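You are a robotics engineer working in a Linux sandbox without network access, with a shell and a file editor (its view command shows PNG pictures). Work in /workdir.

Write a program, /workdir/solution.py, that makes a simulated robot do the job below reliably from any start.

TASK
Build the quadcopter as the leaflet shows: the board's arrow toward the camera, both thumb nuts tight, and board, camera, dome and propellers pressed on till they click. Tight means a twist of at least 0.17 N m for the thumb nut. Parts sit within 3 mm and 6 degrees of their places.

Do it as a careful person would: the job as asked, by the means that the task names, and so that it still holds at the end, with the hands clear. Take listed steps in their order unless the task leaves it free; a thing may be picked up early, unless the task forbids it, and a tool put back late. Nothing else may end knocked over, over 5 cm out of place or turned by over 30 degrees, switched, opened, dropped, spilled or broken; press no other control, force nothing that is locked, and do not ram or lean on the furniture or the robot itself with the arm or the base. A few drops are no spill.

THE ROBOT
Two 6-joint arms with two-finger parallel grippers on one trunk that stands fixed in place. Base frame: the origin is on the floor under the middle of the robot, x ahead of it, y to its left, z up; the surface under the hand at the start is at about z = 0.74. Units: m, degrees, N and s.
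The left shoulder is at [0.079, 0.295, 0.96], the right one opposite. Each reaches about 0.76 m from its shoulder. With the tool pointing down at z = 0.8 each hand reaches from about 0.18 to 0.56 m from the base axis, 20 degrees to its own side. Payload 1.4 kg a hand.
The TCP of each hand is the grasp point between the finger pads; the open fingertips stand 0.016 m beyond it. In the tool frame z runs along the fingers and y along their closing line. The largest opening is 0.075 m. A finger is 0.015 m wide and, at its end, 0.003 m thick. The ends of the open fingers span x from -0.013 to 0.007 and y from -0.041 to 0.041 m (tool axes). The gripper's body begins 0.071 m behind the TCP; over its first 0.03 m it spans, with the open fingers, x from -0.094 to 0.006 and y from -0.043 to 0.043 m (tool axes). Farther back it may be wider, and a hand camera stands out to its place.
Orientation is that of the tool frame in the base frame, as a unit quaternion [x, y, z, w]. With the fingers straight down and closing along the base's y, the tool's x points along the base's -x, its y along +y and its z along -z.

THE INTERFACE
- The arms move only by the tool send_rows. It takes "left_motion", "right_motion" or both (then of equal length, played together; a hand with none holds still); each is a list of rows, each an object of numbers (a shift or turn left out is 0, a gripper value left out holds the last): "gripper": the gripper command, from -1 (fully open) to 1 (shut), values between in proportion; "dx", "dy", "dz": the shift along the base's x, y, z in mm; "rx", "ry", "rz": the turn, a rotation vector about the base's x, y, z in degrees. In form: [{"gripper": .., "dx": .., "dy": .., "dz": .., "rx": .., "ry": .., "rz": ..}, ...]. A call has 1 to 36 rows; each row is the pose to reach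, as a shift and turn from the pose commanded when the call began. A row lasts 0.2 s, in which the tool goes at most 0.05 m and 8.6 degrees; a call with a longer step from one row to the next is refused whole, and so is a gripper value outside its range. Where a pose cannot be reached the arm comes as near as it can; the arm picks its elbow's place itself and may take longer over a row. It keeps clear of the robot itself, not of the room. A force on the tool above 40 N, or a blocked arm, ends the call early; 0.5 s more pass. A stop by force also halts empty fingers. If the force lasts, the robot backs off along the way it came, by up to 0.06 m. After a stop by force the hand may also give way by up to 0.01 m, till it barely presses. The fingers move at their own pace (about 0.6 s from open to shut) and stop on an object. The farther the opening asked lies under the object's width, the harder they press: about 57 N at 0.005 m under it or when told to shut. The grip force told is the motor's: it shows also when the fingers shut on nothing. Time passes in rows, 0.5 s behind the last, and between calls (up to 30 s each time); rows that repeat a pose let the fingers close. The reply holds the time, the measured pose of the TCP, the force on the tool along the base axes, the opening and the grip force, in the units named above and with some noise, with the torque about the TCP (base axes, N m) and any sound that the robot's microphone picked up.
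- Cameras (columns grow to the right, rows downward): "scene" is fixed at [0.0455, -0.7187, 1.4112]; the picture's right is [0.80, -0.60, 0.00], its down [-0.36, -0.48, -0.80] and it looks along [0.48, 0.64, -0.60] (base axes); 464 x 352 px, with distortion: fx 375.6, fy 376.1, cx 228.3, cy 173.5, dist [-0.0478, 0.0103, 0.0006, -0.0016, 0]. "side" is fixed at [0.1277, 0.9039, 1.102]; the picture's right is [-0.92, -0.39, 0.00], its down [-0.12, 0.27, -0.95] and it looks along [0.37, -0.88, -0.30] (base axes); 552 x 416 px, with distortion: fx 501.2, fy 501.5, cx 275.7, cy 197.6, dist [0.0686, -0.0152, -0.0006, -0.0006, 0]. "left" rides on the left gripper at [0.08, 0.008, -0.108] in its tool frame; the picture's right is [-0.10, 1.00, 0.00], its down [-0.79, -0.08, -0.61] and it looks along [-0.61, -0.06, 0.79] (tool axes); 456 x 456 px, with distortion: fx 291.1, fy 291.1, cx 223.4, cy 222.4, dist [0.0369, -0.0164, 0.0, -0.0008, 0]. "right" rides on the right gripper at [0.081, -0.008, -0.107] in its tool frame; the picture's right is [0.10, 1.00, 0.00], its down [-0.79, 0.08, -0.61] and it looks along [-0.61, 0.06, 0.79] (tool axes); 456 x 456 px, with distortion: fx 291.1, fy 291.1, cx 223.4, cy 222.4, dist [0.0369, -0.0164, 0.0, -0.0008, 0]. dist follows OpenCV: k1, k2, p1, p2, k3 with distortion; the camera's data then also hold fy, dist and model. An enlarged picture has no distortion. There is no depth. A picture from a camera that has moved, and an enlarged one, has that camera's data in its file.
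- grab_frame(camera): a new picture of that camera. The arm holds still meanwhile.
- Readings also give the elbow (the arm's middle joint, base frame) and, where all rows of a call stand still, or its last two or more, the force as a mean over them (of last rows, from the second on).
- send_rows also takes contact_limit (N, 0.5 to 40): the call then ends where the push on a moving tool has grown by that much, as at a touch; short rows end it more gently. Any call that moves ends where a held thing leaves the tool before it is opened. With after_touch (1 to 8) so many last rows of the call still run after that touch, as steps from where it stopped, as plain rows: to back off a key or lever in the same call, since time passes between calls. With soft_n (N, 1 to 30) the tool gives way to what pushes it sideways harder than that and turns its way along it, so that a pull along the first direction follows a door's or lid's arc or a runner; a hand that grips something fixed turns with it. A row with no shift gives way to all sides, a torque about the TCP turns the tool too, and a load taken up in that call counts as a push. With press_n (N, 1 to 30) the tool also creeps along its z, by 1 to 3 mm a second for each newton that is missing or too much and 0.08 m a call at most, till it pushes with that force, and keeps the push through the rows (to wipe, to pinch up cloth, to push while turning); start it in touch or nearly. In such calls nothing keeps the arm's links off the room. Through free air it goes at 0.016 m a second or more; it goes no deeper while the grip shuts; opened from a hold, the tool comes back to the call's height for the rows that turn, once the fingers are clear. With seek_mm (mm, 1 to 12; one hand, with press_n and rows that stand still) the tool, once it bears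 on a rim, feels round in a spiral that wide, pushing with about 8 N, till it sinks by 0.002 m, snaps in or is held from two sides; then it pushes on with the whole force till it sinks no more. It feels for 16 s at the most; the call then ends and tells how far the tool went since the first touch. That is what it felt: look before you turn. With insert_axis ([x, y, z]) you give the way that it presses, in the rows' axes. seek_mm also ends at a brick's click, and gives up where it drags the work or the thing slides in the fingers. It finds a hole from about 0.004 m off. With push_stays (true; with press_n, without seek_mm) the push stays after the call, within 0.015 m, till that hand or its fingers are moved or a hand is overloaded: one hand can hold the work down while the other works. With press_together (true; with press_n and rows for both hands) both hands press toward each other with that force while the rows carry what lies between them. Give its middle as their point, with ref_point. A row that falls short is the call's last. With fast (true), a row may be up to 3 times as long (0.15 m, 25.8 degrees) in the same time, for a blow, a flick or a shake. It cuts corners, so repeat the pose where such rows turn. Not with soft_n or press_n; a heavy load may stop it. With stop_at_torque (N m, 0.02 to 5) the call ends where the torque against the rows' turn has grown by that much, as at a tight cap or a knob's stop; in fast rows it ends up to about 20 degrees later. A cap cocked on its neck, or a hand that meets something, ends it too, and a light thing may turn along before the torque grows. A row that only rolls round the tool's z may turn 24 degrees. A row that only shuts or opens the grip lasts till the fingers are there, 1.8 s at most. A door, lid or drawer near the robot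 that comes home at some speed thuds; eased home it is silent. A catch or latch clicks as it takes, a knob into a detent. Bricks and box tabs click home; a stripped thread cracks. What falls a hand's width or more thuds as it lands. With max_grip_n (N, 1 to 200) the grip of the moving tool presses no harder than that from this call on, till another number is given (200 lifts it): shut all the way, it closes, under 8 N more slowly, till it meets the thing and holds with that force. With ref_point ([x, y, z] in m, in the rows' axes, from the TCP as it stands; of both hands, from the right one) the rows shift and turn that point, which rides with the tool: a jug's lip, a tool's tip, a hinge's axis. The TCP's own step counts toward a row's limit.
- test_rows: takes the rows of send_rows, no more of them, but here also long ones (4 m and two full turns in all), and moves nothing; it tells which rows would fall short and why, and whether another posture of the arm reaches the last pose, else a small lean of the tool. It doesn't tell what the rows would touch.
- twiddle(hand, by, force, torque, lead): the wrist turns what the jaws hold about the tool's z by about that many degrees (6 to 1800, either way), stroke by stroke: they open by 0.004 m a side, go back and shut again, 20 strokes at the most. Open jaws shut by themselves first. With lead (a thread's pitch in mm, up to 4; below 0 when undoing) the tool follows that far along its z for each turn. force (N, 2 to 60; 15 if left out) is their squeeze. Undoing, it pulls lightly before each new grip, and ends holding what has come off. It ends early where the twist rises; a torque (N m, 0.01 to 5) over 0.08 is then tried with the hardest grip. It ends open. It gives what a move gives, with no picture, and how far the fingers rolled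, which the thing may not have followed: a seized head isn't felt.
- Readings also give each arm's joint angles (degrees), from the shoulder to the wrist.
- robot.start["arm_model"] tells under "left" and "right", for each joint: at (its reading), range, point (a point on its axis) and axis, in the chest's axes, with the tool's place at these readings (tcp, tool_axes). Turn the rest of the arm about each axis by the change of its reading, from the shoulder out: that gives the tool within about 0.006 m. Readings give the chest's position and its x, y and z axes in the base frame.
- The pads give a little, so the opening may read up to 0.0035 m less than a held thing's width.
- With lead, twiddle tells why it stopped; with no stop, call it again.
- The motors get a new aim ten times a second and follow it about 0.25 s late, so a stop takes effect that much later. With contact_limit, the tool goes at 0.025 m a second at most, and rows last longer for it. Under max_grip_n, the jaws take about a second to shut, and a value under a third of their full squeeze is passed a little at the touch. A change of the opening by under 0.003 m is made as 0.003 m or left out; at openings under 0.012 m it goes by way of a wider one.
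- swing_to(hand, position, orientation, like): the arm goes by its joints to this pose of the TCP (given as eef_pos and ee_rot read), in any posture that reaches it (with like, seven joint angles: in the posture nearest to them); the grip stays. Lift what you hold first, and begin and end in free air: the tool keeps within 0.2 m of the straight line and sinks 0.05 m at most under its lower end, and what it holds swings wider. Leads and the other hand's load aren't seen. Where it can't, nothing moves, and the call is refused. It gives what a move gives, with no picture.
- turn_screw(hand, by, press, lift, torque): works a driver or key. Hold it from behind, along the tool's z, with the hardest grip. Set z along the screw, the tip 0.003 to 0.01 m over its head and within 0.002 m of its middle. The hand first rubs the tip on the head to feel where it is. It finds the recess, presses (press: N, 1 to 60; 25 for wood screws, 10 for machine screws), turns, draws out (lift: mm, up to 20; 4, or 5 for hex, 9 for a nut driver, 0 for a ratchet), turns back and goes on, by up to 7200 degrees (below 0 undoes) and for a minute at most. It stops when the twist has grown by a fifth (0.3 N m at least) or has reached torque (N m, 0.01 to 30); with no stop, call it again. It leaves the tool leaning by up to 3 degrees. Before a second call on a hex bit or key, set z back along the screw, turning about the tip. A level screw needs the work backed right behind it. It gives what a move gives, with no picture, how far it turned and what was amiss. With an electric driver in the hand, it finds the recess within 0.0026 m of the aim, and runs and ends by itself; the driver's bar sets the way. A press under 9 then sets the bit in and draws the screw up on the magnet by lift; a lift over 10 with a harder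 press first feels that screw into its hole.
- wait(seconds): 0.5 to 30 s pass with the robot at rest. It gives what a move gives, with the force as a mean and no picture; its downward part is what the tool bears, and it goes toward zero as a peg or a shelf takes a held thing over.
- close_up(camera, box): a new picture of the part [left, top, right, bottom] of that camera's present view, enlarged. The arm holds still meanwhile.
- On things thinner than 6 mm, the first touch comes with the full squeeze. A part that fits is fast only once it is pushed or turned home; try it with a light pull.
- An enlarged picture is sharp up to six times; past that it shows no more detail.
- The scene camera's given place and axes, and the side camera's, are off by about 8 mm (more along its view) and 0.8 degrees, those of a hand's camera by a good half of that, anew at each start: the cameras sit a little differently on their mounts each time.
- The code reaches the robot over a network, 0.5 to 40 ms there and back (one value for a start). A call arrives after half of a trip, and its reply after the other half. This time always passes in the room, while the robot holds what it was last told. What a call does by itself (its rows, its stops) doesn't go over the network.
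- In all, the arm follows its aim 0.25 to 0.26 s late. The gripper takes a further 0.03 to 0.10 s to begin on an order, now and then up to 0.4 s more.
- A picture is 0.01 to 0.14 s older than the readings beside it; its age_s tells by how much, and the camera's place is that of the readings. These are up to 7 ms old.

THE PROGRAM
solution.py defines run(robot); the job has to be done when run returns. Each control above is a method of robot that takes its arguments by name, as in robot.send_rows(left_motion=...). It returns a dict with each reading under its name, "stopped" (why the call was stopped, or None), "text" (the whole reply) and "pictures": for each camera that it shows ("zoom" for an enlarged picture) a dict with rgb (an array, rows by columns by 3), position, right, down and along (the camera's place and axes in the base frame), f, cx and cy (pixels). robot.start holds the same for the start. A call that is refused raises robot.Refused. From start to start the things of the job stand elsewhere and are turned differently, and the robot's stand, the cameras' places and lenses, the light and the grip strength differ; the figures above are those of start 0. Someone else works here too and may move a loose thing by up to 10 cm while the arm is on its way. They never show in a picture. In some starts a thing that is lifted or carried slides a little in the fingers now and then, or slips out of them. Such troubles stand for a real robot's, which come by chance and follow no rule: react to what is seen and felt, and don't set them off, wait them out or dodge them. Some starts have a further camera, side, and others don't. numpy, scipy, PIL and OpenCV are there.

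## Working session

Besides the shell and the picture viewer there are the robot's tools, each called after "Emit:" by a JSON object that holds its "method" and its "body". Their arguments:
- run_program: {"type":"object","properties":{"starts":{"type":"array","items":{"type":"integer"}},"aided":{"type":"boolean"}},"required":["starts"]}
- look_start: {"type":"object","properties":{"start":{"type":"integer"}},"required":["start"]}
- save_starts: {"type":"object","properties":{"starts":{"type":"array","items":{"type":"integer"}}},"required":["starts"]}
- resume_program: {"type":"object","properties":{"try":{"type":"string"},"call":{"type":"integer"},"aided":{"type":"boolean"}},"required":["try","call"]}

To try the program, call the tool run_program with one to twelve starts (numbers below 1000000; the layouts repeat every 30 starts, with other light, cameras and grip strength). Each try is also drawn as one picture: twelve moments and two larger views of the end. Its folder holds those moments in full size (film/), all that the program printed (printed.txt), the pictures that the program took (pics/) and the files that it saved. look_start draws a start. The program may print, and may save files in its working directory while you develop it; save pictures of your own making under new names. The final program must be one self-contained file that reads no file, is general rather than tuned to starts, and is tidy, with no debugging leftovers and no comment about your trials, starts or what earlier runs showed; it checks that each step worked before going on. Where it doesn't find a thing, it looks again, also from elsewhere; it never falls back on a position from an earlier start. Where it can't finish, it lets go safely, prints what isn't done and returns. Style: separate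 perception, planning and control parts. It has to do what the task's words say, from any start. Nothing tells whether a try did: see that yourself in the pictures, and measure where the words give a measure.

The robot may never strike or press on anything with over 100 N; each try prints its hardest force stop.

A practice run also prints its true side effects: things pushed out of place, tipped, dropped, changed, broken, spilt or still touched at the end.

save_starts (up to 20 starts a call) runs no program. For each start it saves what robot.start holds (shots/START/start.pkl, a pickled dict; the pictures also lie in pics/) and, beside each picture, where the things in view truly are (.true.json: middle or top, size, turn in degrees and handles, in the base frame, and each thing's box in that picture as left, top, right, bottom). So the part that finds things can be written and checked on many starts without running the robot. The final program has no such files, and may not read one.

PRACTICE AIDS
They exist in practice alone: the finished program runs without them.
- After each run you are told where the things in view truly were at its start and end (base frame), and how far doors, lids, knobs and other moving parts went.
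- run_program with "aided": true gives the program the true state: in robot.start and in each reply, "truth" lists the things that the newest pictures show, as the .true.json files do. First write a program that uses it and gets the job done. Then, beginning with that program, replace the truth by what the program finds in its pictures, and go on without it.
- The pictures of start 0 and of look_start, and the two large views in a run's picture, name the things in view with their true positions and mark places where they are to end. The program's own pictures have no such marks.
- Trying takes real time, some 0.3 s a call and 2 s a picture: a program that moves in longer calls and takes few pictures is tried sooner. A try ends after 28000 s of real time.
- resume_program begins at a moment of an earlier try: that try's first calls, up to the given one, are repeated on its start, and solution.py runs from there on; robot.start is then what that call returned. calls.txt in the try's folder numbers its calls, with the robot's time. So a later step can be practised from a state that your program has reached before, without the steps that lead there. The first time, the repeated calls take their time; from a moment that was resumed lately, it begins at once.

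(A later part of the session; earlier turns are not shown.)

```bash
cd /workdir && cat src/j_job.py | sed -n 1,330p
```

```text
# ======================================================================================
# Control: moving over the table, searching, and moving parts about
# ======================================================================================

# Where a hand looks from (x, y to its own side, z, heading to its own side, tilt); the first is where it rests.
STATIONS = [(0.27, 0.42, 0.97, 15, 0), (0.28, 0.12, 0.97, -15, 0), (0.46, 0.16, 0.94, -15, 8),
            (0.47, 0.4, 0.94, 10, 8), (0.33, 0.2, 0.93, -95, 0), (0.56, 0.28, 0.93, 0, 22), (0.55, 0.1, 0.93, -20, 25),
            (0.4, 0.3, 0.95, 0, 0)]
# The height over the table above which nothing of the kit stands.
CARRY = 0.085


class Setback(Exception):
    """A step went wrong; it may be tried again."""


def alike(a, b, distance):
    """Whether two poses lie within a distance of each other, and less than an eighth of a turn apart."""
    return length((a - b)[:3, 3]) < distance and length(turn_of(a[:3, :3].T @ b[:3, :3])) < 45 * DEG


def station(hand, index):
    """The pose of a station, drawn in as far as the arm's reach asks."""
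    x, y, z, heading, tilt = STATIONS[index]
    poses = [aimed((x - back, y * hand.side, z), heading * hand.side, tilt) for back in np.arange(0, 0.08, 0.01)]
    return next((T for T in poses if hand.gauge.margin(T) > 8), max(poses, key=hand.gauge.margin))


class Handler:
    """Brings the hands to places, looks for parts, picks them up and sets them down."""

    def __init__(self, robot):
        self.hands = [Hand(robot, name) for name in HANDS]
        self.scene, self.planner = Scene(self.hands), None

    def other(self, hand):
        return self.hands[1] if hand is self.hands[0] else self.hands[0]

    @staticmethod
    def lowest(hand, T):
        """The height over the table of the lowest point of the gripper or of what it holds, with the tool at T."""
        load = [] if hand.held is None else [apply(hand.held.local, hand.held.model.corners)]
        return apply(T, np.vstack([GRIPPER_POINTS + GRIPPER_SLIDES * hand.opening, *load]))[:, 2].min() - TABLE

    def above(self, hand, T, height=CARRY):
        return raised(T, max(0.0, height - self.lowest(hand, T)))

    @staticmethod
    def go(hand, goal, **options):
        if not hand.line(goal, **options):
            raise Setback(f'the {hand.name} hand was stopped')

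    def go_exactly(self, hand, goal):
        """Goes slowly to a pose, and makes up for what the hand then falls short of it or overshoots."""
        aim = goal
        for attempt in range(5):
            self.go(hand, aim, step=0.012, free=attempt == 0)
            miss = goal[:3, 3] - hand.T[:3, 3]
            log('take error', twist_of(inv(goal) @ hand.T) / U)
            if length(miss) < 2.3 * MM:
                return
            aim = pose(None, np.clip(0.6 * miss, -3 * MM, 3 * MM)) @ aim
        if length(miss) > 5 * MM:
            raise Setback(f'something is in the way of the {hand.name} hand')

    def rise(self, hand):
        if self.lowest(hand, hand.T) < CARRY - 0.01:
            self.go(hand, self.above(hand, hand.T), free=False)

    def travel(self, hand, goal, opening=None):
        """Rises, if need be, and goes over everything to a pose; empty fingers go to an opening on the way."""
        self.rise(hand)
        hand.get_in_step()
        path = [self.above(hand, T) for T in hand.sweep(self.above(hand, goal))]
        if not hand.follow(path, opening=None if hand.held else opening):
            raise Setback(f'the {hand.name} hand was stopped on its way')

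    def rest(self, hand):
        if length(hand.T[:2, 3] - station(hand, 0)[:2, 3]) > 0.03:
            self.travel(hand, station(hand, 0), WIDE)

    def look_from(self, hand, T):
        self.rest(self.other(hand))
        self.travel(hand, T, WIDE)
        self.scene.look(hand)

    def survey(self):
        """Calibrates both cameras and looks over the table."""
        for hand in self.hands:
            self.rest(self.other(hand))
            for index in (2, 7, 3):
                self.travel(hand, station(hand, index), WIDE)
                if self.scene.calibrate(hand):
                    break
            for index in (2, 6, 1, 4, 0, 3, 5):
                self.look_from(hand, station(hand, index))
        for part in self.scene.parts:
            if part.state == 'unseen':
                self.search(part)
        self.scene.map_table()
        self.planner = Planner(self.scene)

    def viewpoints(self, spot):
        """Hands and their poses that show a spot from various sides."""
        for swing, hand in itertools.product((0, 50, -50), sorted(self.hands, key=lambda h: -h.side * spot[1])):
            heading = math.degrees(math.atan2(*(spot - hand.linkage.foot)[1::-1])) + swing
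            poses = (aimed(spot, heading, tilt) @ place(0.022, 0, -0.175) for tilt in range(0, 50, 10))
            yield from itertools.islice(((hand, T) for T in poses if hand.gauge.margin(T) > 6), 1)

    def search(self, part):
        """Looks for a missing part where it seemed to show, where it was last, and then everywhere."""
        def missing():
            return len(self.scene.those('unseen', part.kind, part.colour))

        before, visited = missing(), []
        views = [] if part.local is None else list(itertools.islice(self.viewpoints(part.middle), 3))
        views += [(hand, station(hand, index)) for hand in self.hands for index in (2, 6, 5, 3, 7, 1, 4, 0)]
        while views and missing() >= before:
            spot = self.scene.hint(part, visited)
            if spot is not None and len(visited) < 6:
                visited.append(spot)
                views[:0] = itertools.islice(self.viewpoints(spot), 2)
            hand, T = views.pop(0)
            self.look_from(hand, T)
            if missing() >= before and part.state == 'unseen' and part.local is not None:
                self.scene.find_askew(hand, part)
        part.sought = missing() >= before

    def approach(self, move, opening):
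        """Comes down to a part, looking again on the way."""
        hand, part, planned = move.hand, move.part, move.part.T
        self.rest(self.other(hand))
        self.travel(hand, planned @ move.tool, opening)
        self.scene.look(hand)
        seen = part.root.state != 'unseen' and self.scene.inspect(hand, part)
        if part.root.state == 'unseen':
            raise Setback(f'the {part} is not where it was')
        if not alike(part.T, planned, 0.012) or not self.planner.can_take(move):
            raise Setback(f'the {part} does not lie as planned')
        T, top = part.T @ move.tool, apply(part.T, part.model.corners)[:, 2].max() - TABLE
        self.go(hand, pose(None, (top + 0.008 - self.lowest(hand, T)) * part.up / part.up[2]) @ T)
        again = self.scene.inspect(hand, part)
        if not (seen if again is None else again) or not alike(part.T, planned, 0.03):
            raise Setback(f'the {part} is not where it was')
        self.go_exactly(hand, part.T @ move.tool)

    def rake(self, move):
        """Draws a part over the table with the shut fingertips, and looks whether it came along."""
        hand, part = move.hand, move.part
        self.approach(move, 0)
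        before, start = part.T, raised(part.T @ move.tool, -3 * MM)
        part.state, part.local = 'unseen', move.goal
        self.go(hand, start, free=False)
        self.go(hand, pose(None, move.stroke) @ start, step=0.005, free=False)
        self.go(hand, pose(None, -0.005 * unit(move.stroke)) @ raised(hand.T, 0.012), free=False)
        self.search(part)
        log('RAKED', part, part.state, before[:2, 3] * 100, yaw_of(before), part.T[:2, 3] * 100, yaw_of(part.T), move.goal[:2, 3] * 100, yaw_of(move.goal))
        if length(part.T[:3, 3] - before[:3, 3]) < 8 * MM:
            raise Setback(f'the {part} did not come along')

    def grip(self, move):
        """Shuts the fingers on a part, and checks by their opening that they have it."""
        hand, part = move.hand, move.part
        self.approach(move, move.width + 2 * TAKE_GAP)
        hand.set_opening(0)
        log('gripped', part, hand.opening / MM, move.width / MM)
        if not -0.005 < hand.opening - move.width < 0.003:
            hand.set_opening(move.width + 2 * TAKE_GAP)
            self.scene.belief.doubt(part.root, 5, 5)
            raise Setback(f'the fingers missed the {part}')

    def take(self, move):
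        hand, part = move.hand, move.part
        self.grip(move)
        local = inv(hand.T) @ part.T
        local[1, 3] -= (local @ move.tool)[1, 3]
        part.state, part.parent, part.local = 'held', hand, local
        hand.held, hand.taken, hand.width, hand.balks = part, local, hand.opening, 0
        self.go(hand, self.above(hand, hand.T))
        self.check_held(hand)

    def check_held(self, hand, target=None):
        """Sees how the part lies in the fingers, and where the target is."""
        if not hand.holding or not self.scene.inspect_held(hand):
            raise Setback(f'the {hand.held} is not held as it should be')
        if target is not None and not self.scene.inspect_target(hand, target):
            raise Setback(f'the {target} is not where it was')

    def let_go(self, hand, parent=None):
        part, T = hand.held, hand.held.T
        hand.set_opening(hand.opening + 2 * LEAVE_GAP + 2 * MM)
        hand.held, part.parent, part.state = None, parent, 'mounted' if parent else 'loose'
        part.local = place(*T[:2, 3], TABLE, yaw_of(T)) if parent is None else inv(parent.T) @ T
        self.scene.belief.forget(part, 2, 3)

    def bring(self, move, goal):
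        """Carries the held part over a goal, and checks that there still is room."""
        hand = move.hand
        self.rest(self.other(hand))
        self.planner.can_leave(move, goal())
        self.travel(hand, goal() @ move.tool)
        self.scene.look(hand)
        self.check_held(hand)
        if self.scene.hub.state == 'unseen' or not self.planner.can_leave(move, goal()):
            raise Setback(f'there is no room for the {move.part}')

    def set_down(self, move):
        hand = move.hand
        self.bring(move, lambda: move.goal)
        T = move.goal @ move.tool
        self.go(hand, raised(T, 0.01 - self.lowest(hand, T)))
        self.check_held(hand)
        self.go(hand, raised(T, -0.001 - self.lowest(hand, T)), step=0.005, free=False)
        log('DOWN', self.lowest(hand, hand.T) / MM)
        if self.lowest(hand, hand.T) > 6 * MM:
            raise Setback(f'something lies under the {move.part}')
        self.let_go(hand)
        if tilt_of(move.goal) > 20:
            move.part.state, move.part.local = 'unseen', move.goal
        if abs(hand.T[2, 1]) > 0.5:
            # One finger is under the part, and has to be drawn out first.
            self.go(hand, hand.T @ place(z=-0.03), free=False)
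        self.rise(hand)
        self.scene.look(hand)


# ======================================================================================
# Control: building
# ======================================================================================

# The twist beyond that of the running nut at which it counts as tight (N m); the margin is for the reading's noise.
TIGHT = 0.25
# The pushes that are tried in turn until a part clicks (N).
PUSHES, SHOVE = (15, 23, 30), 33
# The height over its seat down to which a nut is run before it is made tight.
NEARLY_DOWN = 2 * MM
# The weights with which the frame is held on the table while a nut is run down, and while it is made tight (N).
BEARINGS = (12, 22)
# How far a motor may stand aside before its arm is set straight, and before that counts as a fault.
STRAIGHT, CROOKED = 1 * MM, 2.7 * MM
MOST_STEPS, MOST_SETBACKS, MOST_CHECKS = 180, 30, 4


def on_nut(nut, heading):
    """The tool pose for turning a nut on its stud."""
    return aimed(nut.T[:3, 3] + (0, 0, 21.5 * MM), heading) @ place(2 * MM)


class Builder(Handler):
    """Fills the leaflet's seats in their order."""

    def __init__(self, robot):
        super().__init__(robot)
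        self.steps = leaflet(self.scene.hub)
        self.arms = next(step for step in self.steps if step[0].kind == 'arm')
        self.running, self.checks = {hand: [0.08] for hand in self.hands}, collections.Counter()
        # What may end a step early: one of its checks, a refused call, or a computation with too little to go on.
        self.troubles = (Setback, robot.Refused, ValueError, cv2.error)

    def mount(self, move):
        """Puts the held part into its seat, clicks it home if it is of that kind, and checks it there."""
        hand, part, seat = move.hand, move.part, move.seat
        seat.turn_like(move.goal)
        self.bring(move, lambda: seat.T)
        hand.clicked = False
        try:
            self.fit_in(hand, seat)
        except self.troubles:
            # A part that has clicked, or has slipped out over its seat, is looked for there.
            if hand.holding and not hand.clicked:
                raise
        self.let_go(hand, seat.parent)
        seat.part, seat.done = part, hand.clicked if part.kind in CLICKING else part.kind != 'nut'
        part.local = raised(seat.local, 0 if seat.done else seat.rest)
        self.scene.belief.forget(part, 0.7, 1.5)
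        self.scene.belief.doubt(self.scene.hub, 1, 1)
        self.go(hand, raised(hand.T, 0.035), free=False)
        self.verify(hand, seat)

    def fit_in(self, hand, seat):
        """Sets the held part into its fit; if it is to click there and does not, it is lifted and set in anew."""
        for again in (False, True):
            if again:
                self.travel(hand, seat.T @ inv(hand.held.local))
                self.scene.belief.doubt(self.scene.hub, 1.5, 1)
            self.check_held(hand, seat.parent)
            self.lower(hand, seat, seat.entry + 0.02)
            self.scene.look(hand)
            self.check_held(hand, seat.parent)
            self.insert(hand, seat)
            if seat.kind not in CLICKING or self.press_home(hand, seat, again):
                return
        hand.balks += 2
        raise Setback(f'the {hand.held} does not click')

    def lower(self, hand, seat, height, step=0.02, free=True, aside=(0, 0)):
        """Brings the held part to a height over its seat, and a little aside; gives the height that it reached."""
        self.go(hand, pose(None, (*aside, height)) @ seat.T @ inv(hand.held.local), step=step, free=free)
        return hand.held.T[2, 3] - seat.T[2, 3]

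    def insert(self, hand, seat):
        """Lets the held part down into its fit with light touches.

        Whenever it meets a rim it tries anew, allowing for how far it has landed off so far, and in a widening spiral.
        """
        part, height, inside, misses = hand.held, seat.entry, seat.rest + 1.6 * MM, []
        for attempt in range(24):
            radius, angle = 0.08 * attempt * MM, 2.4 * attempt
            aside = radius * np.array([math.cos(angle), math.sin(angle)]) - np.sum(misses, axis=0) / (attempt + 0.7)
            height = self.lower(hand, seat, height + 4 * MM, 0.01, attempt == 0, aside)
            self.check_held(hand, seat.parent)
            log('HOVER', part, twist_of(inv(seat.T) @ part.T) / U, aside / MM)
            while height > inside:
                aim = max(height - 10 * MM, seat.rest - 2.5 * MM)
                height = self.lower(hand, seat, aim, 0.004, False, aside * (height > seat.entry - 2 * MM))
                log('TAP', aim / MM, twist_of(inv(seat.T) @ part.T) / U)
                if height > aim + 3 * MM:
                    break
            self.scene.belief.doubt(self.scene.hub, 0.5, 0.5)
            self.check_held(hand, seat.parent)
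            *miss, height = part.T[:3, 3] - seat.T[:3, 3]
            log('SEEN', part, twist_of(inv(seat.T) @ part.T) / U)
            straight = length(miss) < 2.5 * MM and tilt_of(inv(seat.T) @ part.T) < 4
            if straight and height <= inside + (seat.entry - inside) / 6:
                return
            misses.append(np.clip(miss - aside, -4 * MM, 4 * MM))
            self.lower(hand, seat, height + 12 * MM, free=False)
        hand.balks += 2
        raise Setback(f'the {part} does not go in')
```

```bash
cd /workdir && cat src/j_job.py | sed -n 330,622p; cat src/k_run.py
```

```text
    def press_home(self, hand, seat, hardest=True):
        """Pushes ever harder; true once it has clicked. The hub is held down for the camera, which overhangs."""
        holder = self.other(hand) if seat.kind == 'camera' else None
        if holder:
            self.hold_down(holder)
            holder.press(4)
        for force in PUSHES:
            if not hand.clicked:
                hand.press(force)
                log('PRESS', force, hand.clicked, hand.reply[hand.name + '_force'], twist_of(inv(seat.T) @ hand.held.T) / U if hand.held else '')
        hand.ease()
        if hardest and not hand.clicked:
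            hand.shove(SHOVE)
            log('SHOVE', hand.clicked, twist_of(inv(seat.T) @ hand.held.T) / U if hand.held else '')
        if holder:
            holder.ease()
            self.go(holder, raised(holder.T @ place(z=-0.09), 0.02), free=False)
        return hand.clicked

    def push_home(self, seat):
        """Pushes on a part that lies in its seat without having clicked, this time with the shut fingertips."""
        part, move = seat.part, self.planner.pushing(seat.part)
        if move is None:
            raise Setback(f'the {part} cannot be pushed')
        hand = move.hand
        self.rest(self.other(hand))
        self.travel(hand, part.T @ move.tool, 0)
        for height in (0.02, 0.003):
            self.scene.look(hand)
            if part.root.state == 'unseen' or not self.scene.inspect(hand, part.root):
                raise Setback(f'the {part} is not where it was')
            self.go(hand, raised(part.T @ move.tool, height), step=0.012)
        hand.clicked = False
        seat.done = self.press_home(hand, seat)
        self.go(hand, raised(hand.T, 0.035), free=False)
        hand.set_opening(WIDE)
        if not seat.done:
            self.scene.look(hand)
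            self.unseat(seat, self.scene.misfit(hand, part, seat.local))
        part.local = seat.local

    def unseat(self, seat, off):
        """Gives up a part that lies off its seat by a twist, or is not seen there, so that it is fetched anew."""
        part = seat.part
        part.local, part.dropped = seat.T if off is None else seat.T @ twist(off), True
        part.state, part.parent, seat.part, seat.done = 'unseen' if off is None else 'loose', None, None, False
        self.scene.belief.forget(part, 3, 3)
        raise Setback(f'the {part} is not home in its seat')

    def hold_down(self, hand, spot=None):
        """Sets the shut fingertips on a spot of the hub, from which they can hold it down."""
        hub, local = self.scene.hub, holding_down(hand, spot)
        self.travel(hand, raised(hub.T @ local @ place(z=-0.09), 0.02), 0)
        self.scene.look(hand)
        self.go(hand, raised(hub.T @ local @ place(z=-0.015), 0.015))
        self.scene.look(hand)
        self.go(hand, raised(hub.T @ local, 0.003), step=0.01)
        if length((hand.T - hub.T @ local)[:3, 3]) > 0.012:
            raise Setback('the hub cannot be held down')
        log('HOLD', twist_of(inv(hub.T @ local) @ hand.T) / U)

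    def verify(self, hand, seat):
        """Looks whether a part is in its seat; if it is not, it counts as loose or as missing again."""
        part, hub, views = seat.part, self.scene.hub, self.viewpoints(seat.T[:3, 3])
        self.scene.look(hand)
        off = self.scene.misfit(hand, part, seat.local)
        for hand, T in itertools.islice(views, 2):
            if off is None or not seat.is_filled(off):
                self.scene.belief.doubt(hub, 3, 3)
                self.look_from(hand, T)
                off = self.scene.misfit(hand, part, seat.local)
        if hub.state != 'unseen' and (off is None or not (seat.is_filled(off) or seat.kind in CLICKING and seat.done)):
            self.unseat(seat, off)

    def fasten(self, seats):
        """Takes the nuts a step on: both are run nearly down, then each is made tight with its arms straight."""
        seat = max(seats, key=lambda seat: seat.off[2])
        if seat.off[2] > NEARLY_DOWN:
            self.turn_nut(seat, BEARINGS[0], NEARLY_DOWN)
        else:
            self.square_arms(seat)
            self.turn_nut(seat, BEARINGS[1])
            self.check_arms(self.hands[1])

    def turn_nut(self, seat, bearing, until=-np.inf):
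        """Turns a nut, stroke by stroke, down to a height or tight, while the other hand bears on the other nut."""
        nut, hub = seat.part, self.scene.hub
        hand = self.hands[0] if seat.T[1, 3] > hub.T[1, 3] else self.hands[1]
        holder, twin = self.other(hand), next(part for part in self.scene.those('mounted', 'nut') if part is not nut)
        headings = [heading for heading in range(180, -181, -5) if hand.gauge.margin(on_nut(nut, heading)) > 3]
        if len(headings) < 10:
            raise Setback('the nut is out of reach')
        self.rest(hand)
        self.hold_down(holder, apply(twin.local, (0, 0, 21 * MM)))
        self.go(holder, raised(holder.T, -0.004), free=False)
        holder.bear_down(bearing)
        log('BEAR', (holder.T - hub.T @ holding_down(holder, apply(twin.local, (0, 0, 21 * MM))))[:3, 3] / MM, holder.reply[holder.name + '_force'])
        self.travel(hand, on_nut(nut, headings[0]), NUT_OPENING)
        self.scene.belief.doubt(hub, 1.5, 1)
        self.scene.look(hand)
        self.go_exactly(hand, raised(on_nut(nut, headings[0]), 0.025))
        for _ in range(18):
            self.scene.belief.doubt(hub, 1, 0.7)
            self.scene.look(hand)
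            off = self.scene.misfit(hand, nut, seat.local)
            if off is None or not seat.is_filled(off):
                break
            nut.local = raised(seat.local, max(off[2], 0))
            log('FRAME', off[2] / MM, hub.T[:2, 3] / MM, yaw_of(hub.T), 'holder', (holder.T - hub.T @ holding_down(holder, apply(twin.local, (0, 0, 21 * MM))))[:3, 3] / MM, hand.reply[holder.name + '_force'], truth_asides())
            if off[2] < until:
                break
            if self.stroke(hand, nut, headings[0], headings[-1], off[2]):
                seat.done = bool(off[2] < NEARLY_DOWN)
                break
        if seat.done:
            nut.local = seat.local
        self.go(hand, raised(hand.T, 0.035), free=False)
        self.rise(holder)
        self.scene.belief.doubt(hub, 3, 2)
        self.verify(hand, seat)
        if not seat.done and seat.off[2] > until:
            raise Setback('the nut is not tight')

    def stroke(self, hand, nut, first, last, height):
        """Turns a nut that is at a height over its seat from one heading toward another; true once it is tight."""
        def swing(start, end, free):
            headings = np.linspace(start, end, math.ceil(abs(end - start) / 8) + 1)[1:]
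            if not hand.follow([on_nut(nut, heading) for heading in headings], free=free):
                raise Setback('the hand was stopped on the nut')

        if length(hand.T[:3, 3] - on_nut(nut, first)[:3, 3]) > 2 * MM:
            self.go_exactly(hand, on_nut(nut, first))
        hand.set_opening(0)
        heading, running, excess = first, np.median(self.running[hand]), [0, 0, 0]
        while heading > last and np.mean(excess[-3:]) < TIGHT:
            step = 110 if height > 2.5 * MM else 8 if max(excess[-2:]) > 0.1 or heading == first else 24
            swing(heading, max(heading - step, last), False)
            heading = max(heading - step, last)
            if hand.opening < 0.02:
                raise Setback('the nut slipped out of the fingers')
            excess.append(hand.torque - running)
            if height > 1.5 * MM:
                self.running[hand].append(hand.torque)
            log('TURN', heading, running, excess[-1], hand.opening / MM, twist_of(inv(on_nut(nut, heading)) @ hand.T) / U)
        hand.set_opening(NUT_OPENING)
        if np.mean(excess[-3:]) >= TIGHT:
            return True
        swing(heading, first, True)
        return False

    def check_arms(self, hand):
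        """Looks at the whole frame past the shut fingers, to see how its arms stand."""
        hub = self.scene.hub
        self.rest(self.other(hand))
        self.travel(hand, hub.T @ aimed((0, -0.04, 0.15), 90), 0)
        self.scene.look(hand)
        if hub.state == 'unseen' or not self.scene.inspect_arms(hand):
            raise Setback('the arms cannot be made out')
        log('ARMS', hand.name, yaw_of(hub.T), np.array([seat.off[1] for seat in self.arms]) / MM, truth_asides())

    def square_arms(self, nut_seat):
        """Sets straight the two arms beside a nut, which can swivel on their pins until that nut clamps them."""
        while self.checks[nut_seat] < MOST_CHECKS:
            self.checks[nut_seat] += 1
            self.check_arms(self.hands[self.checks[nut_seat] % 2])
            crooked = [seat for seat in self.arms
                       if seat.local[0, 3] * nut_seat.local[0, 3] > 0 and abs(seat.off[1]) > STRAIGHT]
            if not crooked:
                return
            for seat in crooked:
                self.straighten(seat)

    def straighten(self, seat):
        """Swivels an arm back: the open fingers are centred on the place for its motor, and shut for a moment."""
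        arm, move = seat.part, self.planner.centring(seat.part)
        if move is None:
            raise Setback(f'the {arm} cannot be set straight')
        hand, opening, misses = move.hand, move.width + 2 * TAKE_GAP, []
        self.approach(move, opening)
        for attempt in range(6):
            allowance = sum(misses) / (attempt + 1)
            self.go(hand, seat.T @ move.tool @ place(y=-allowance), step=0.005, free=False)
            self.scene.inspect(hand, arm)
            miss = (inv(seat.T @ move.tool) @ hand.T)[1, 3]
            log('CENTRE', hand.name, arm, seat.off[1] / MM, twist_of(inv(seat.T @ move.tool) @ hand.T) / U)
            if abs(miss) < 0.5 * MM:
                break
            misses.append(miss + allowance)
        hand.set_opening(0)
        log('SHUT', hand.opening / MM, twist_of(inv(seat.T @ move.tool) @ hand.T) / U)
        hand.set_opening(opening)
        arm.local = seat.local
        self.scene.belief.forget(arm, 1.5, 1.5)
        self.scene.belief.doubt(self.scene.hub, 1, 1)
        self.rise(hand)

    def carry_out(self, move):
        """Makes a move; it stays among the planner's failures unless it comes to its end."""
        self.planner.failures.append(move)
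        if move.stroke is not None:
            self.rake(move)
        else:
            if not move.hand.held:
                self.take(move)
            self.mount(move) if move.seat else self.set_down(move)
        self.planner.failures.pop()

    def left_to_do(self):
        return [[seat for seat in step if not seat.done] for step in self.steps if not all(s.done for s in step)]

    def advance(self):
        """Does the next thing that the job needs."""
        scene, planner, seats = self.scene, self.planner, self.left_to_do()[0]
        carrier = next((hand for hand in self.hands if hand.held), None)
        wanted = [part for part in scene.those('unseen') if not part.sought or part is scene.hub
                  or any(str(seat) == str(part) and not scene.those('loose', seat.kind, seat.colour) for seat in seats)]
        placed = [seat for seat in seats if seat.part]
        if wanted and (not carrier or wanted[0] is scene.hub):
            self.search(wanted[0])
            if wanted[0].sought:
                raise Setback(f'the {wanted[0]} is not to be found')
        elif placed and seats[0].kind in CLICKING and not carrier:
            self.push_home(placed[0])
        elif placed == seats and not carrier:
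            self.fasten(seats)
        else:
            seats = [seat for seat in seats if seat not in placed] or seats
            move = planner.onward(carrier, seats) if carrier else planner.next_move(seats)
            if move is None:
                for part in scene.those('loose', seats[0].kind):
                    part.state = 'unseen'
                raise Setback(f'no way is found to go on with the {seats[0]}')
            log('MOVE', move.part, move.hand.name, move.cost, 'tilt', 180 - tilt_of(move.tool), move.part.T[:2, 3] * 100, move.goal[:2, 3] * 100, yaw_of(move.goal), 'seat' if move.seat else 'aside')
            self.carry_out(move)

    def recover(self):
        """Frees both hands from what they press on or hold still, and notes whether a part was lost."""
        for hand in self.hands:
            hand.ease()
            if hand.held and not hand.holding:
                part, hand.held = hand.held, None
                part.local, part.parent, part.state, part.dropped = place(*part.T[:2, 3], TABLE), None, 'unseen', True
            elif hand.gripping and not hand.held:
                hand.set_opening(hand.opening + 2 * LEAVE_GAP)
        for hand in self.hands:
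            if self.lowest(hand, hand.T) < CARRY - 0.01:
                hand.line(self.above(hand, hand.T), free=False)
        self.scene.belief.doubt(self.scene.hub, 3, 3)

    def put_away(self, hand):
        """Lays down what a hand still holds, on a free place or else gently on what is below it."""
        try:
            move = self.planner.aside(hand.held)
            if move:
                self.set_down(move)
        except Setback:
            self.recover()
        if hand.held:
            hand.line(raised(hand.T, -self.lowest(hand, hand.T) - 0.003), free=False, contact_limit=8)
            self.let_go(hand)

    def build(self):
        """Goes on, and recovers from setbacks, until the job is done or there have been too many of them."""
        setbacks, shaken = 0, False
        for _ in range(MOST_STEPS):
            if not self.left_to_do() or setbacks >= MOST_SETBACKS:
                return
            try:
                if shaken:
                    shaken = False
                    self.recover()
                self.advance() if self.planner else self.survey()
            except self.troubles as trouble:
                print(f'Setback: {trouble}.')
                log('SETBACK', trouble)
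                setbacks, shaken = setbacks + 1, True
            checkpoint(self, shaken)

    def finish(self):
        """Lets go of everything, takes the hands clear, and tells what is not done."""
        with contextlib.suppress(*self.troubles):
            self.recover()
        for hand in self.hands:
            with contextlib.suppress(*self.troubles):
                if hand.held:
                    self.put_away(hand)
                self.rest(hand)
        for seat in sum(self.left_to_do(), []):
            print(f'Not done: the {seat}.')
        for seat in self.arms:
            if seat.done and abs(seat.off[1]) > CROOKED:
                print(f'Not straight: the motor of a {seat} stands {abs(seat.off[1]) / MM:.1f} mm aside.')


def run(robot):
    builder = Builder(robot)
    try:
        builder.build()
    finally:
        builder.finish()
```

```bash
cd /workdir && cat dev/lib.py; cat dev/full.sh dev/res.sh dev/brief.sh; cat runs/074_start293/printed.txt | sort | uniq -c | head; ls runs/074_start293 | head -20; tail -3 runs/074_start293/calls.txt
```

```text
import sys,os,json,pickle,time,glob
sys.path.insert(0,'/workdir/dev')
for f in sorted(glob.glob('/workdir/src/*.py')): exec(compile(open(f).read(),f,'exec'))
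from tile import tile
np.set_printoptions(linewidth=220,suppress=True,precision=2)
U=np.array([MM]*3+[DEG]*3)
def overlay(view,items,scale=2,flip=True):
    im=np.clip(view.rgb*np.array([190,185,170]),0,255).astype(np.uint8)[:,:,::-1]
    im=cv2.resize(im,None,fx=scale,fy=scale,interpolation=cv2.INTER_CUBIC)
    for k,(m,T) in enumerate(items):
        o=Outline(view,m,T,[x for j,x in enumerate(items) if j!=k],spacing=5/scale)
        for q,s in zip(view.pixels(apply(T,o.points)),o.signed):
            x,y=((q+.5)*scale-.5).round().astype(int); im[y:y+1+(scale>1.4),x:x+1+(scale>1.4)]=(0,255,0) if s else (255,0,255)
    return im[::-1,::-1].copy() if flip else im
exec(open('/workdir/dev/hooks.py').read())
DEV.f=sys.stdout; DEV.show=False
def topview(b,extra=()):
    sc=b.scene; s=900; im=np.full((int(.76*s),int(1.4*s),3),60,np.uint8)
    px=lambda p:np.c_[(.7-p[...,1])*s,(.86-p[...,0])*s].round().astype(np.int32)
    if b.planner is not None:
        for q in px(GRID[b.planner.unknown.heights<TABLE]): cv2.rectangle(im,tuple(q-2),tuple(q+2),(170,170,170),-1)
    items=[(p.model,p.T) for p in sc.parts if p.state!='unseen']+list(extra); hs=[]
    for m,T in items:
        for h,f in zip(m.hulls(apply(T,m.corners)),m.features): hs.append((h[:,2].max(),px(h),np.clip(np.linalg.solve(TO_FEATURE,f)[::-1]*235,0,255)))
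    for z,q,c in sorted(hs,key=lambda x:x[0]): cv2.fillConvexPoly(im,cv2.convexHull(q),tuple(map(float,c)))
    return im
exec(open('/workdir/dev/xl.py').read())
def load(run,call=None):
    d=glob.glob(f'/workdir/runs/{run}')[0]
    cs=sorted(int(f.split('_')[-1][:-4]) for f in glob.glob(d+'/snap_*.pkl'))
    c=cs[0] if call is None else max(x for x in cs if x<=call)
    return fresh(unsnap(f'{d}/snap_{c}.pkl',None))
def picmap(run):
    """call number -> picture dict"""
    d=glob.glob(f'/workdir/runs/{run}')[0]
    cs=[int(l.split()[0]) for l in open(d+'/calls.txt') if l.split()[-1] in('grab_frame','close_up')]
    fs=sorted((f for f in glob.glob(d+'/pics/*.json') if not os.path.basename(f).startswith('000') and 'true' not in f),key=lambda f:int(os.path.basename(f).split('_')[0]))
    if len(cs)!=len(fs): print('count differs',len(cs),len(fs))
    return dict(zip(cs,fs))
def pic(f): return dict(json.load(open(f)),rgb=cv2.imread(f[:-4]+'png')[:,:,::-1].copy())
#!/bin/bash
cat > /tmp/xf.py <<PY
def run(robot):
    global MOST_SETBACKS
    MOST_SETBACKS=${1:-8}
    b=Builder(Spy(robot))
    try: b.build()
    finally: b.finish()
PY
/workdir/dev/mk.sh dev/hooks.py dev/xl.py /tmp/xf.py
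#!/bin/bash
# res.sh TRY CALL [max setbacks] [calls more] -> solution.py that resumes from a snapshot
cat > /tmp/xr.py <<PY
def run(robot):
    global MOST_SETBACKS
    MOST_SETBACKS=${3:-3}
    b=fresh(unsnap('/workdir/runs/$1/snap_$2.pkl',Spy(robot)))
    DEV.stop=DEV.calls+${4:-100000}
    with contextlib.suppress(Enough): b.build()
    b.finish()
PY
/workdir/dev/mk.sh dev/hooks.py dev/xl.py /tmp/xr.py
#!/bin/bash
# brief.sh RUN a b
awk -v a=$2 -v b=$3 '$1>=a && $1<=b' /workdir/runs/$1/log.txt | grep -E " (MOVE|SETBACK|askew|DOWN|gripped|DROPPED|lie|LOST|confirm|RAKED${4:+|$4}) " | cut -c1-${W:-150}
      1 Not done: the teal battery.
      1 Not done: the white dome.
     30 Setback: no way is found to go on with the teal battery.
calls.txt
film
film.png
pics
printed.txt
solution.py
1383 1651.1 s grab_frame
1384 1651.2 s close_up
1385 1662.8 s send_rows
```

```bash
cd /workdir && cat dev/sheet.py; ls -d runs/*start{23,53,83,113,143,173,203,233,263,293} 2>/dev/null; for d in runs/*start{23,53,83,113,143,173,203,233,263,293}; do [ -d $d ] && echo $d $(ls $d | grep -c snap_); done; cat dev/hooks.py dev/xl.py
```

```text
import sys,glob,os,cv2,numpy as np
# sheet.py RUN a b [step] [kind] [size]
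run,a,b=sys.argv[1],int(sys.argv[2]),int(sys.argv[3]); step=int(sys.argv[4]) if len(sys.argv)>4 else 1
kind=sys.argv[5] if len(sys.argv)>5 else ''; S=int(sys.argv[6]) if len(sys.argv)>6 else 256
d=glob.glob(f'/workdir/runs/{run}')[0]
L=[l.split() for l in open(d+'/calls.txt')]
cs=[(int(l[0]),l[1]) for l in L if l[-1] in('grab_frame','close_up')]
fs=sorted((f for f in glob.glob(d+'/pics/*.png') if not os.path.basename(f).startswith('000')),key=lambda f:int(os.path.basename(f).split('_')[0]))
print(len(cs),len(fs))
sel=[(c,f) for c,f in zip(cs,fs) if a<=c[0]<=b and (kind in ('','all') or any(k in f for k in kind.split(',')))][::step]
n=max(1,1536//S); sel=sel[:n*n]
im=np.zeros((S*((len(sel)+n-1)//n),S*n,3),np.uint8)
for k,(c,f) in enumerate(sel):
    p=cv2.resize(cv2.imread(f),(S,S),interpolation=cv2.INTER_AREA)[::-1,::-1].copy()
    cv2.putText(p,f"{c[0]} {c[1]} {os.path.basename(f).split('_')[1][0]}",(3,14),0,.45,(0,255,255))
    im[k//n*S:k//n*S+S,k%n*S:k%n*S+S]=p
cv2.imwrite('/workdir/v/sheet.png',im)
runs/035_start83
runs/037_start83
runs/038_start113
runs/042_start143
runs/044_start173
runs/045_start203
runs/046_start233
runs/047_start203
runs/063_start263
runs/064_start263
runs/074_start293
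runs/035_start83 0
runs/037_start83 0
runs/038_start113 0
runs/042_start143 0
runs/044_start173 0
runs/045_start203 0
runs/047_start203 0
runs/046_start233 40
runs/063_start263 0
runs/064_start263 39
runs/074_start293 0
import pickle, os, sys, time, traceback
U=np.array([MM]*3+[DEG]*3)
np.set_printoptions(linewidth=250,suppress=True,precision=2)
class Enough(Exception): pass
class DEV: stop=1e9; calls=0; t=0.0; f=None; n=0; show=True
def fmt(x):
    if isinstance(x,(float,np.floating)): return f'{x:.2f}'
    if isinstance(x,tuple): return '('+' '.join(fmt(y) for y in x)+')'
    if isinstance(x,dict) and 'text' in x:
        extra=[l for l in x['text'].split('\n') if not any(l.startswith(k+':') for k in x if k not in('stopped',))]
        return f"stopped={x.get('stopped')} "+' | '.join(extra)[:700]+' '+' '.join(f"{k}={v}" for k,v in x.items() if k not in('text','pictures','stopped','t') and not k.startswith(('left_','right_','chest')))
    return str(x)
def log(*a):
    if DEV.f is None: DEV.f=open('log.txt','a',buffering=1)
    if a[0]=='Q': a=a[:5]+tuple(' '.join(f'{v:.3f}' for v in x) for x in a[5:])
    if a[0]=='rows': r=a[4]; h=a[1]; a=a+('F',r[h+'_force'],'M',r[h+'_torque'],'w',r[h+'_width'])
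    DEV.f.write(f'{DEV.calls} {DEV.t:.0f}s '+' '.join(fmt(x) for x in a)+'\n')
def show(scene,hand,view,tag,extra=()):
    if not DEV.show: return
    im=np.clip(view.rgb*np.array([190,185,170]),0,255).astype(np.uint8)[:,:,::-1].copy()
    items=scene._around(hand,view)+list(extra)
    for k,(m,T) in enumerate(items):
        o=Outline(view,m,T,[x for j,x in enumerate(items) if j!=k],spacing=4)
        for q,s in zip(view.pixels(apply(T,o.points)).round().astype(int),o.signed): im[q[1],q[0]]=(0,255,0) if s else (255,0,255)
    cv2.putText(im,f'{DEV.calls} {tag}',(4,448),0,.5,(0,255,255))
    cv2.imwrite(f'o{DEV.calls:04d}_{tag}.jpg',im,[1,92,cv2.IMWRITE_JPEG_SAMPLING_FACTOR,cv2.IMWRITE_JPEG_SAMPLING_FACTOR_444])
TRUTH={}
def note_truth(r):
    t=r.get('truth')
    if t and any(x['name']=='quadcopter hub' for x in t) and sum(x['name']=='motor arm' for x in t)==4: TRUTH['all']=t; TRUTH['call']=DEV.calls
def truth_asides():
    if not TRUTH: return ''
    t=TRUTH['all']; h=next(x for x in t if x['name']=='quadcopter hub'); out=[]
    for k in (45,135,225,315):
        a=math.radians(h['yaw']+k); u=np.array([math.cos(a),math.sin(a)]); n=np.array([-u[1],u[0]]); c=np.array(h['centre'][:2]); s=''
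        for name,r in (('motor arm',.085),('kit propeller',.118),('rotor guard',.13)):
            for x in t:
                d=np.array(x['centre'][:2])-c
                if x['name']==name and length(d-r*u)<.012: s+=f" {name.split()[1][0]}{d@n*1000:+.1f}"+(f"({(x['yaw']-h['yaw']-k+180)%360-180:+.0f})" if r<.1 else '')
        out.append(s)
    return f"TRUTH@{TRUTH['call']} hub {h['yaw']}"+' |'.join(out)
class Spy:
    def __init__(s,r): s._r=r; s.start=r.start; s.Refused=r.Refused
    def __getattr__(s,k):
        f=getattr(s._r,k)
        def g(**kw):
            DEV.calls+=1; r=f(**kw); DEV.t=r.get('t',DEV.t); note_truth(r); return r
        return g
class Pk(pickle.Pickler):
    def persistent_id(s,o):
        if isinstance(o,Spy): return 'robot'
        if isinstance(o,type) and globals().get(o.__name__) is o and o.__module__==Spy.__module__: return 'C'+o.__name__
def snap(b,name):
    keep=[h.view for h in b.hands]; b.scene.glimpses=[]
    for h in b.hands:
        h.zoom=None
        if h.view is not None: h.view=copy.copy(h.view); h.view._smooth,h.view._fields,h.view.rgb,h.view.features={},{},None,None
    with open(f'snap_{name}.pkl','wb') as f: Pk(f,2).dump((b,DEV.calls))
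    for h,v in zip(b.hands,keep): h.view=v
    log('SNAP',name)
def unsnap(path,robot):
    class Up(pickle.Unpickler):
        def persistent_load(s,p): return robot if p=='robot' else globals()[p[1:]]
    b,DEV.calls=Up(open(path,'rb')).load(); b.troubles=(Setback,robot.Refused if robot else Setback); return b
def checkpoint(b,shaken=False):
    if b.planner and not shaken:
        t=b.troubles; b.troubles=None; snap(b,str(DEV.calls)); b.troubles=t
        if DEV.calls>DEV.stop: raise Enough
def fresh(b):
    for p in b.scene.parts: p.model=Model(SOLIDS[p.kind](p.colour)); p.lies=lies_of(p.model,p.period)
    b.planner.grips={p.kind:Grips.of_loose(p,upright_holds(p.kind),np.eye(4)) for p in {p.kind:p for p in b.scene.parts}.values()}
    if not hasattr(b,'steps'): b.steps=leaflet(b.scene.hub)
    for st in b.steps:
        for s in st: s.entry,s.rest=np.array(FITS[s.kind])*MM
    for h in b.hands:
        for k,v in dict(clicked=False,pressing=False,balks=0,width=None,zoom=None,swaying=False).items():
            if not hasattr(h,k): setattr(h,k,v)
    for p in b.scene.parts:
        if not hasattr(p,'sought'): p.sought=False
        if not hasattr(p,'dropped'): p.dropped=False
        p.lookalikes=lookalikes_of(p.model)
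    if not isinstance(getattr(b.scene,'hints',None),dict): b.scene.hints={str(p):[] for p in b.scene.parts}
    if not hasattr(b.planner,'failures'): b.planner.failures=[]
    if not hasattr(b.scene,'bare'): b.scene.bare=b.planner.unknown.heights<TABLE
    if not hasattr(b,'running'): b.running={h:[0.08] for h in b.hands}
    if not hasattr(b,'checks'): b.checks=collections.Counter()
    b.arms=b.steps[2]
    return b
def side(robot,p,w=.16,cam='side'):
    pic=robot.start['pictures'].get(cam) or robot.grab_frame(camera=cam)['pictures'][cam]
    robot.start['pictures'][cam]=pic
    q=apply(inv(camera_pose(pic)),p); u=q[:2]/q[2]*pic['f']+(pic['cx'],pic['cy']); r=w/2*pic['f']/q[2]
    z=robot.close_up(camera=cam,box=[int(u[0]-r),int(u[1]-r*.7),int(u[0]+r),int(u[1]+r*.7)])['pictures']['zoom']
    cv2.imwrite(f's{DEV.calls:04d}.jpg',z['rgb'][:,:,::-1])
def remap(b,d):
    """dev: rebuild the table map of an old snapshot from its survey pictures"""
    import glob,json
    fs=sorted(glob.glob(d+'/pics/*.json'))[:120]; js=[json.load(open(f)) for f in fs]; out=[]
    for hand,angles,vote in b.scene.glimpses[:40]:
        c=[(np.abs(hand.linkage.solve(camera_pose(p)@inv(hand.told_mount))-angles).max(),f,p) for f,p in zip(fs,js) if f.endswith(hand.name+'.json')]
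        e,f,p=min(c,key=lambda x:x[0])
        if e<.3: out.append((hand,angles,colour_masks(View(dict(p,rgb=cv2.imread(f[:-4]+'png')[:,:,::-1]),hand.white))['plain']))
    b.scene.glimpses=out; b.scene.map_table(); site=b.planner.site; b.planner=Planner(b.scene); b.planner.site=site
```

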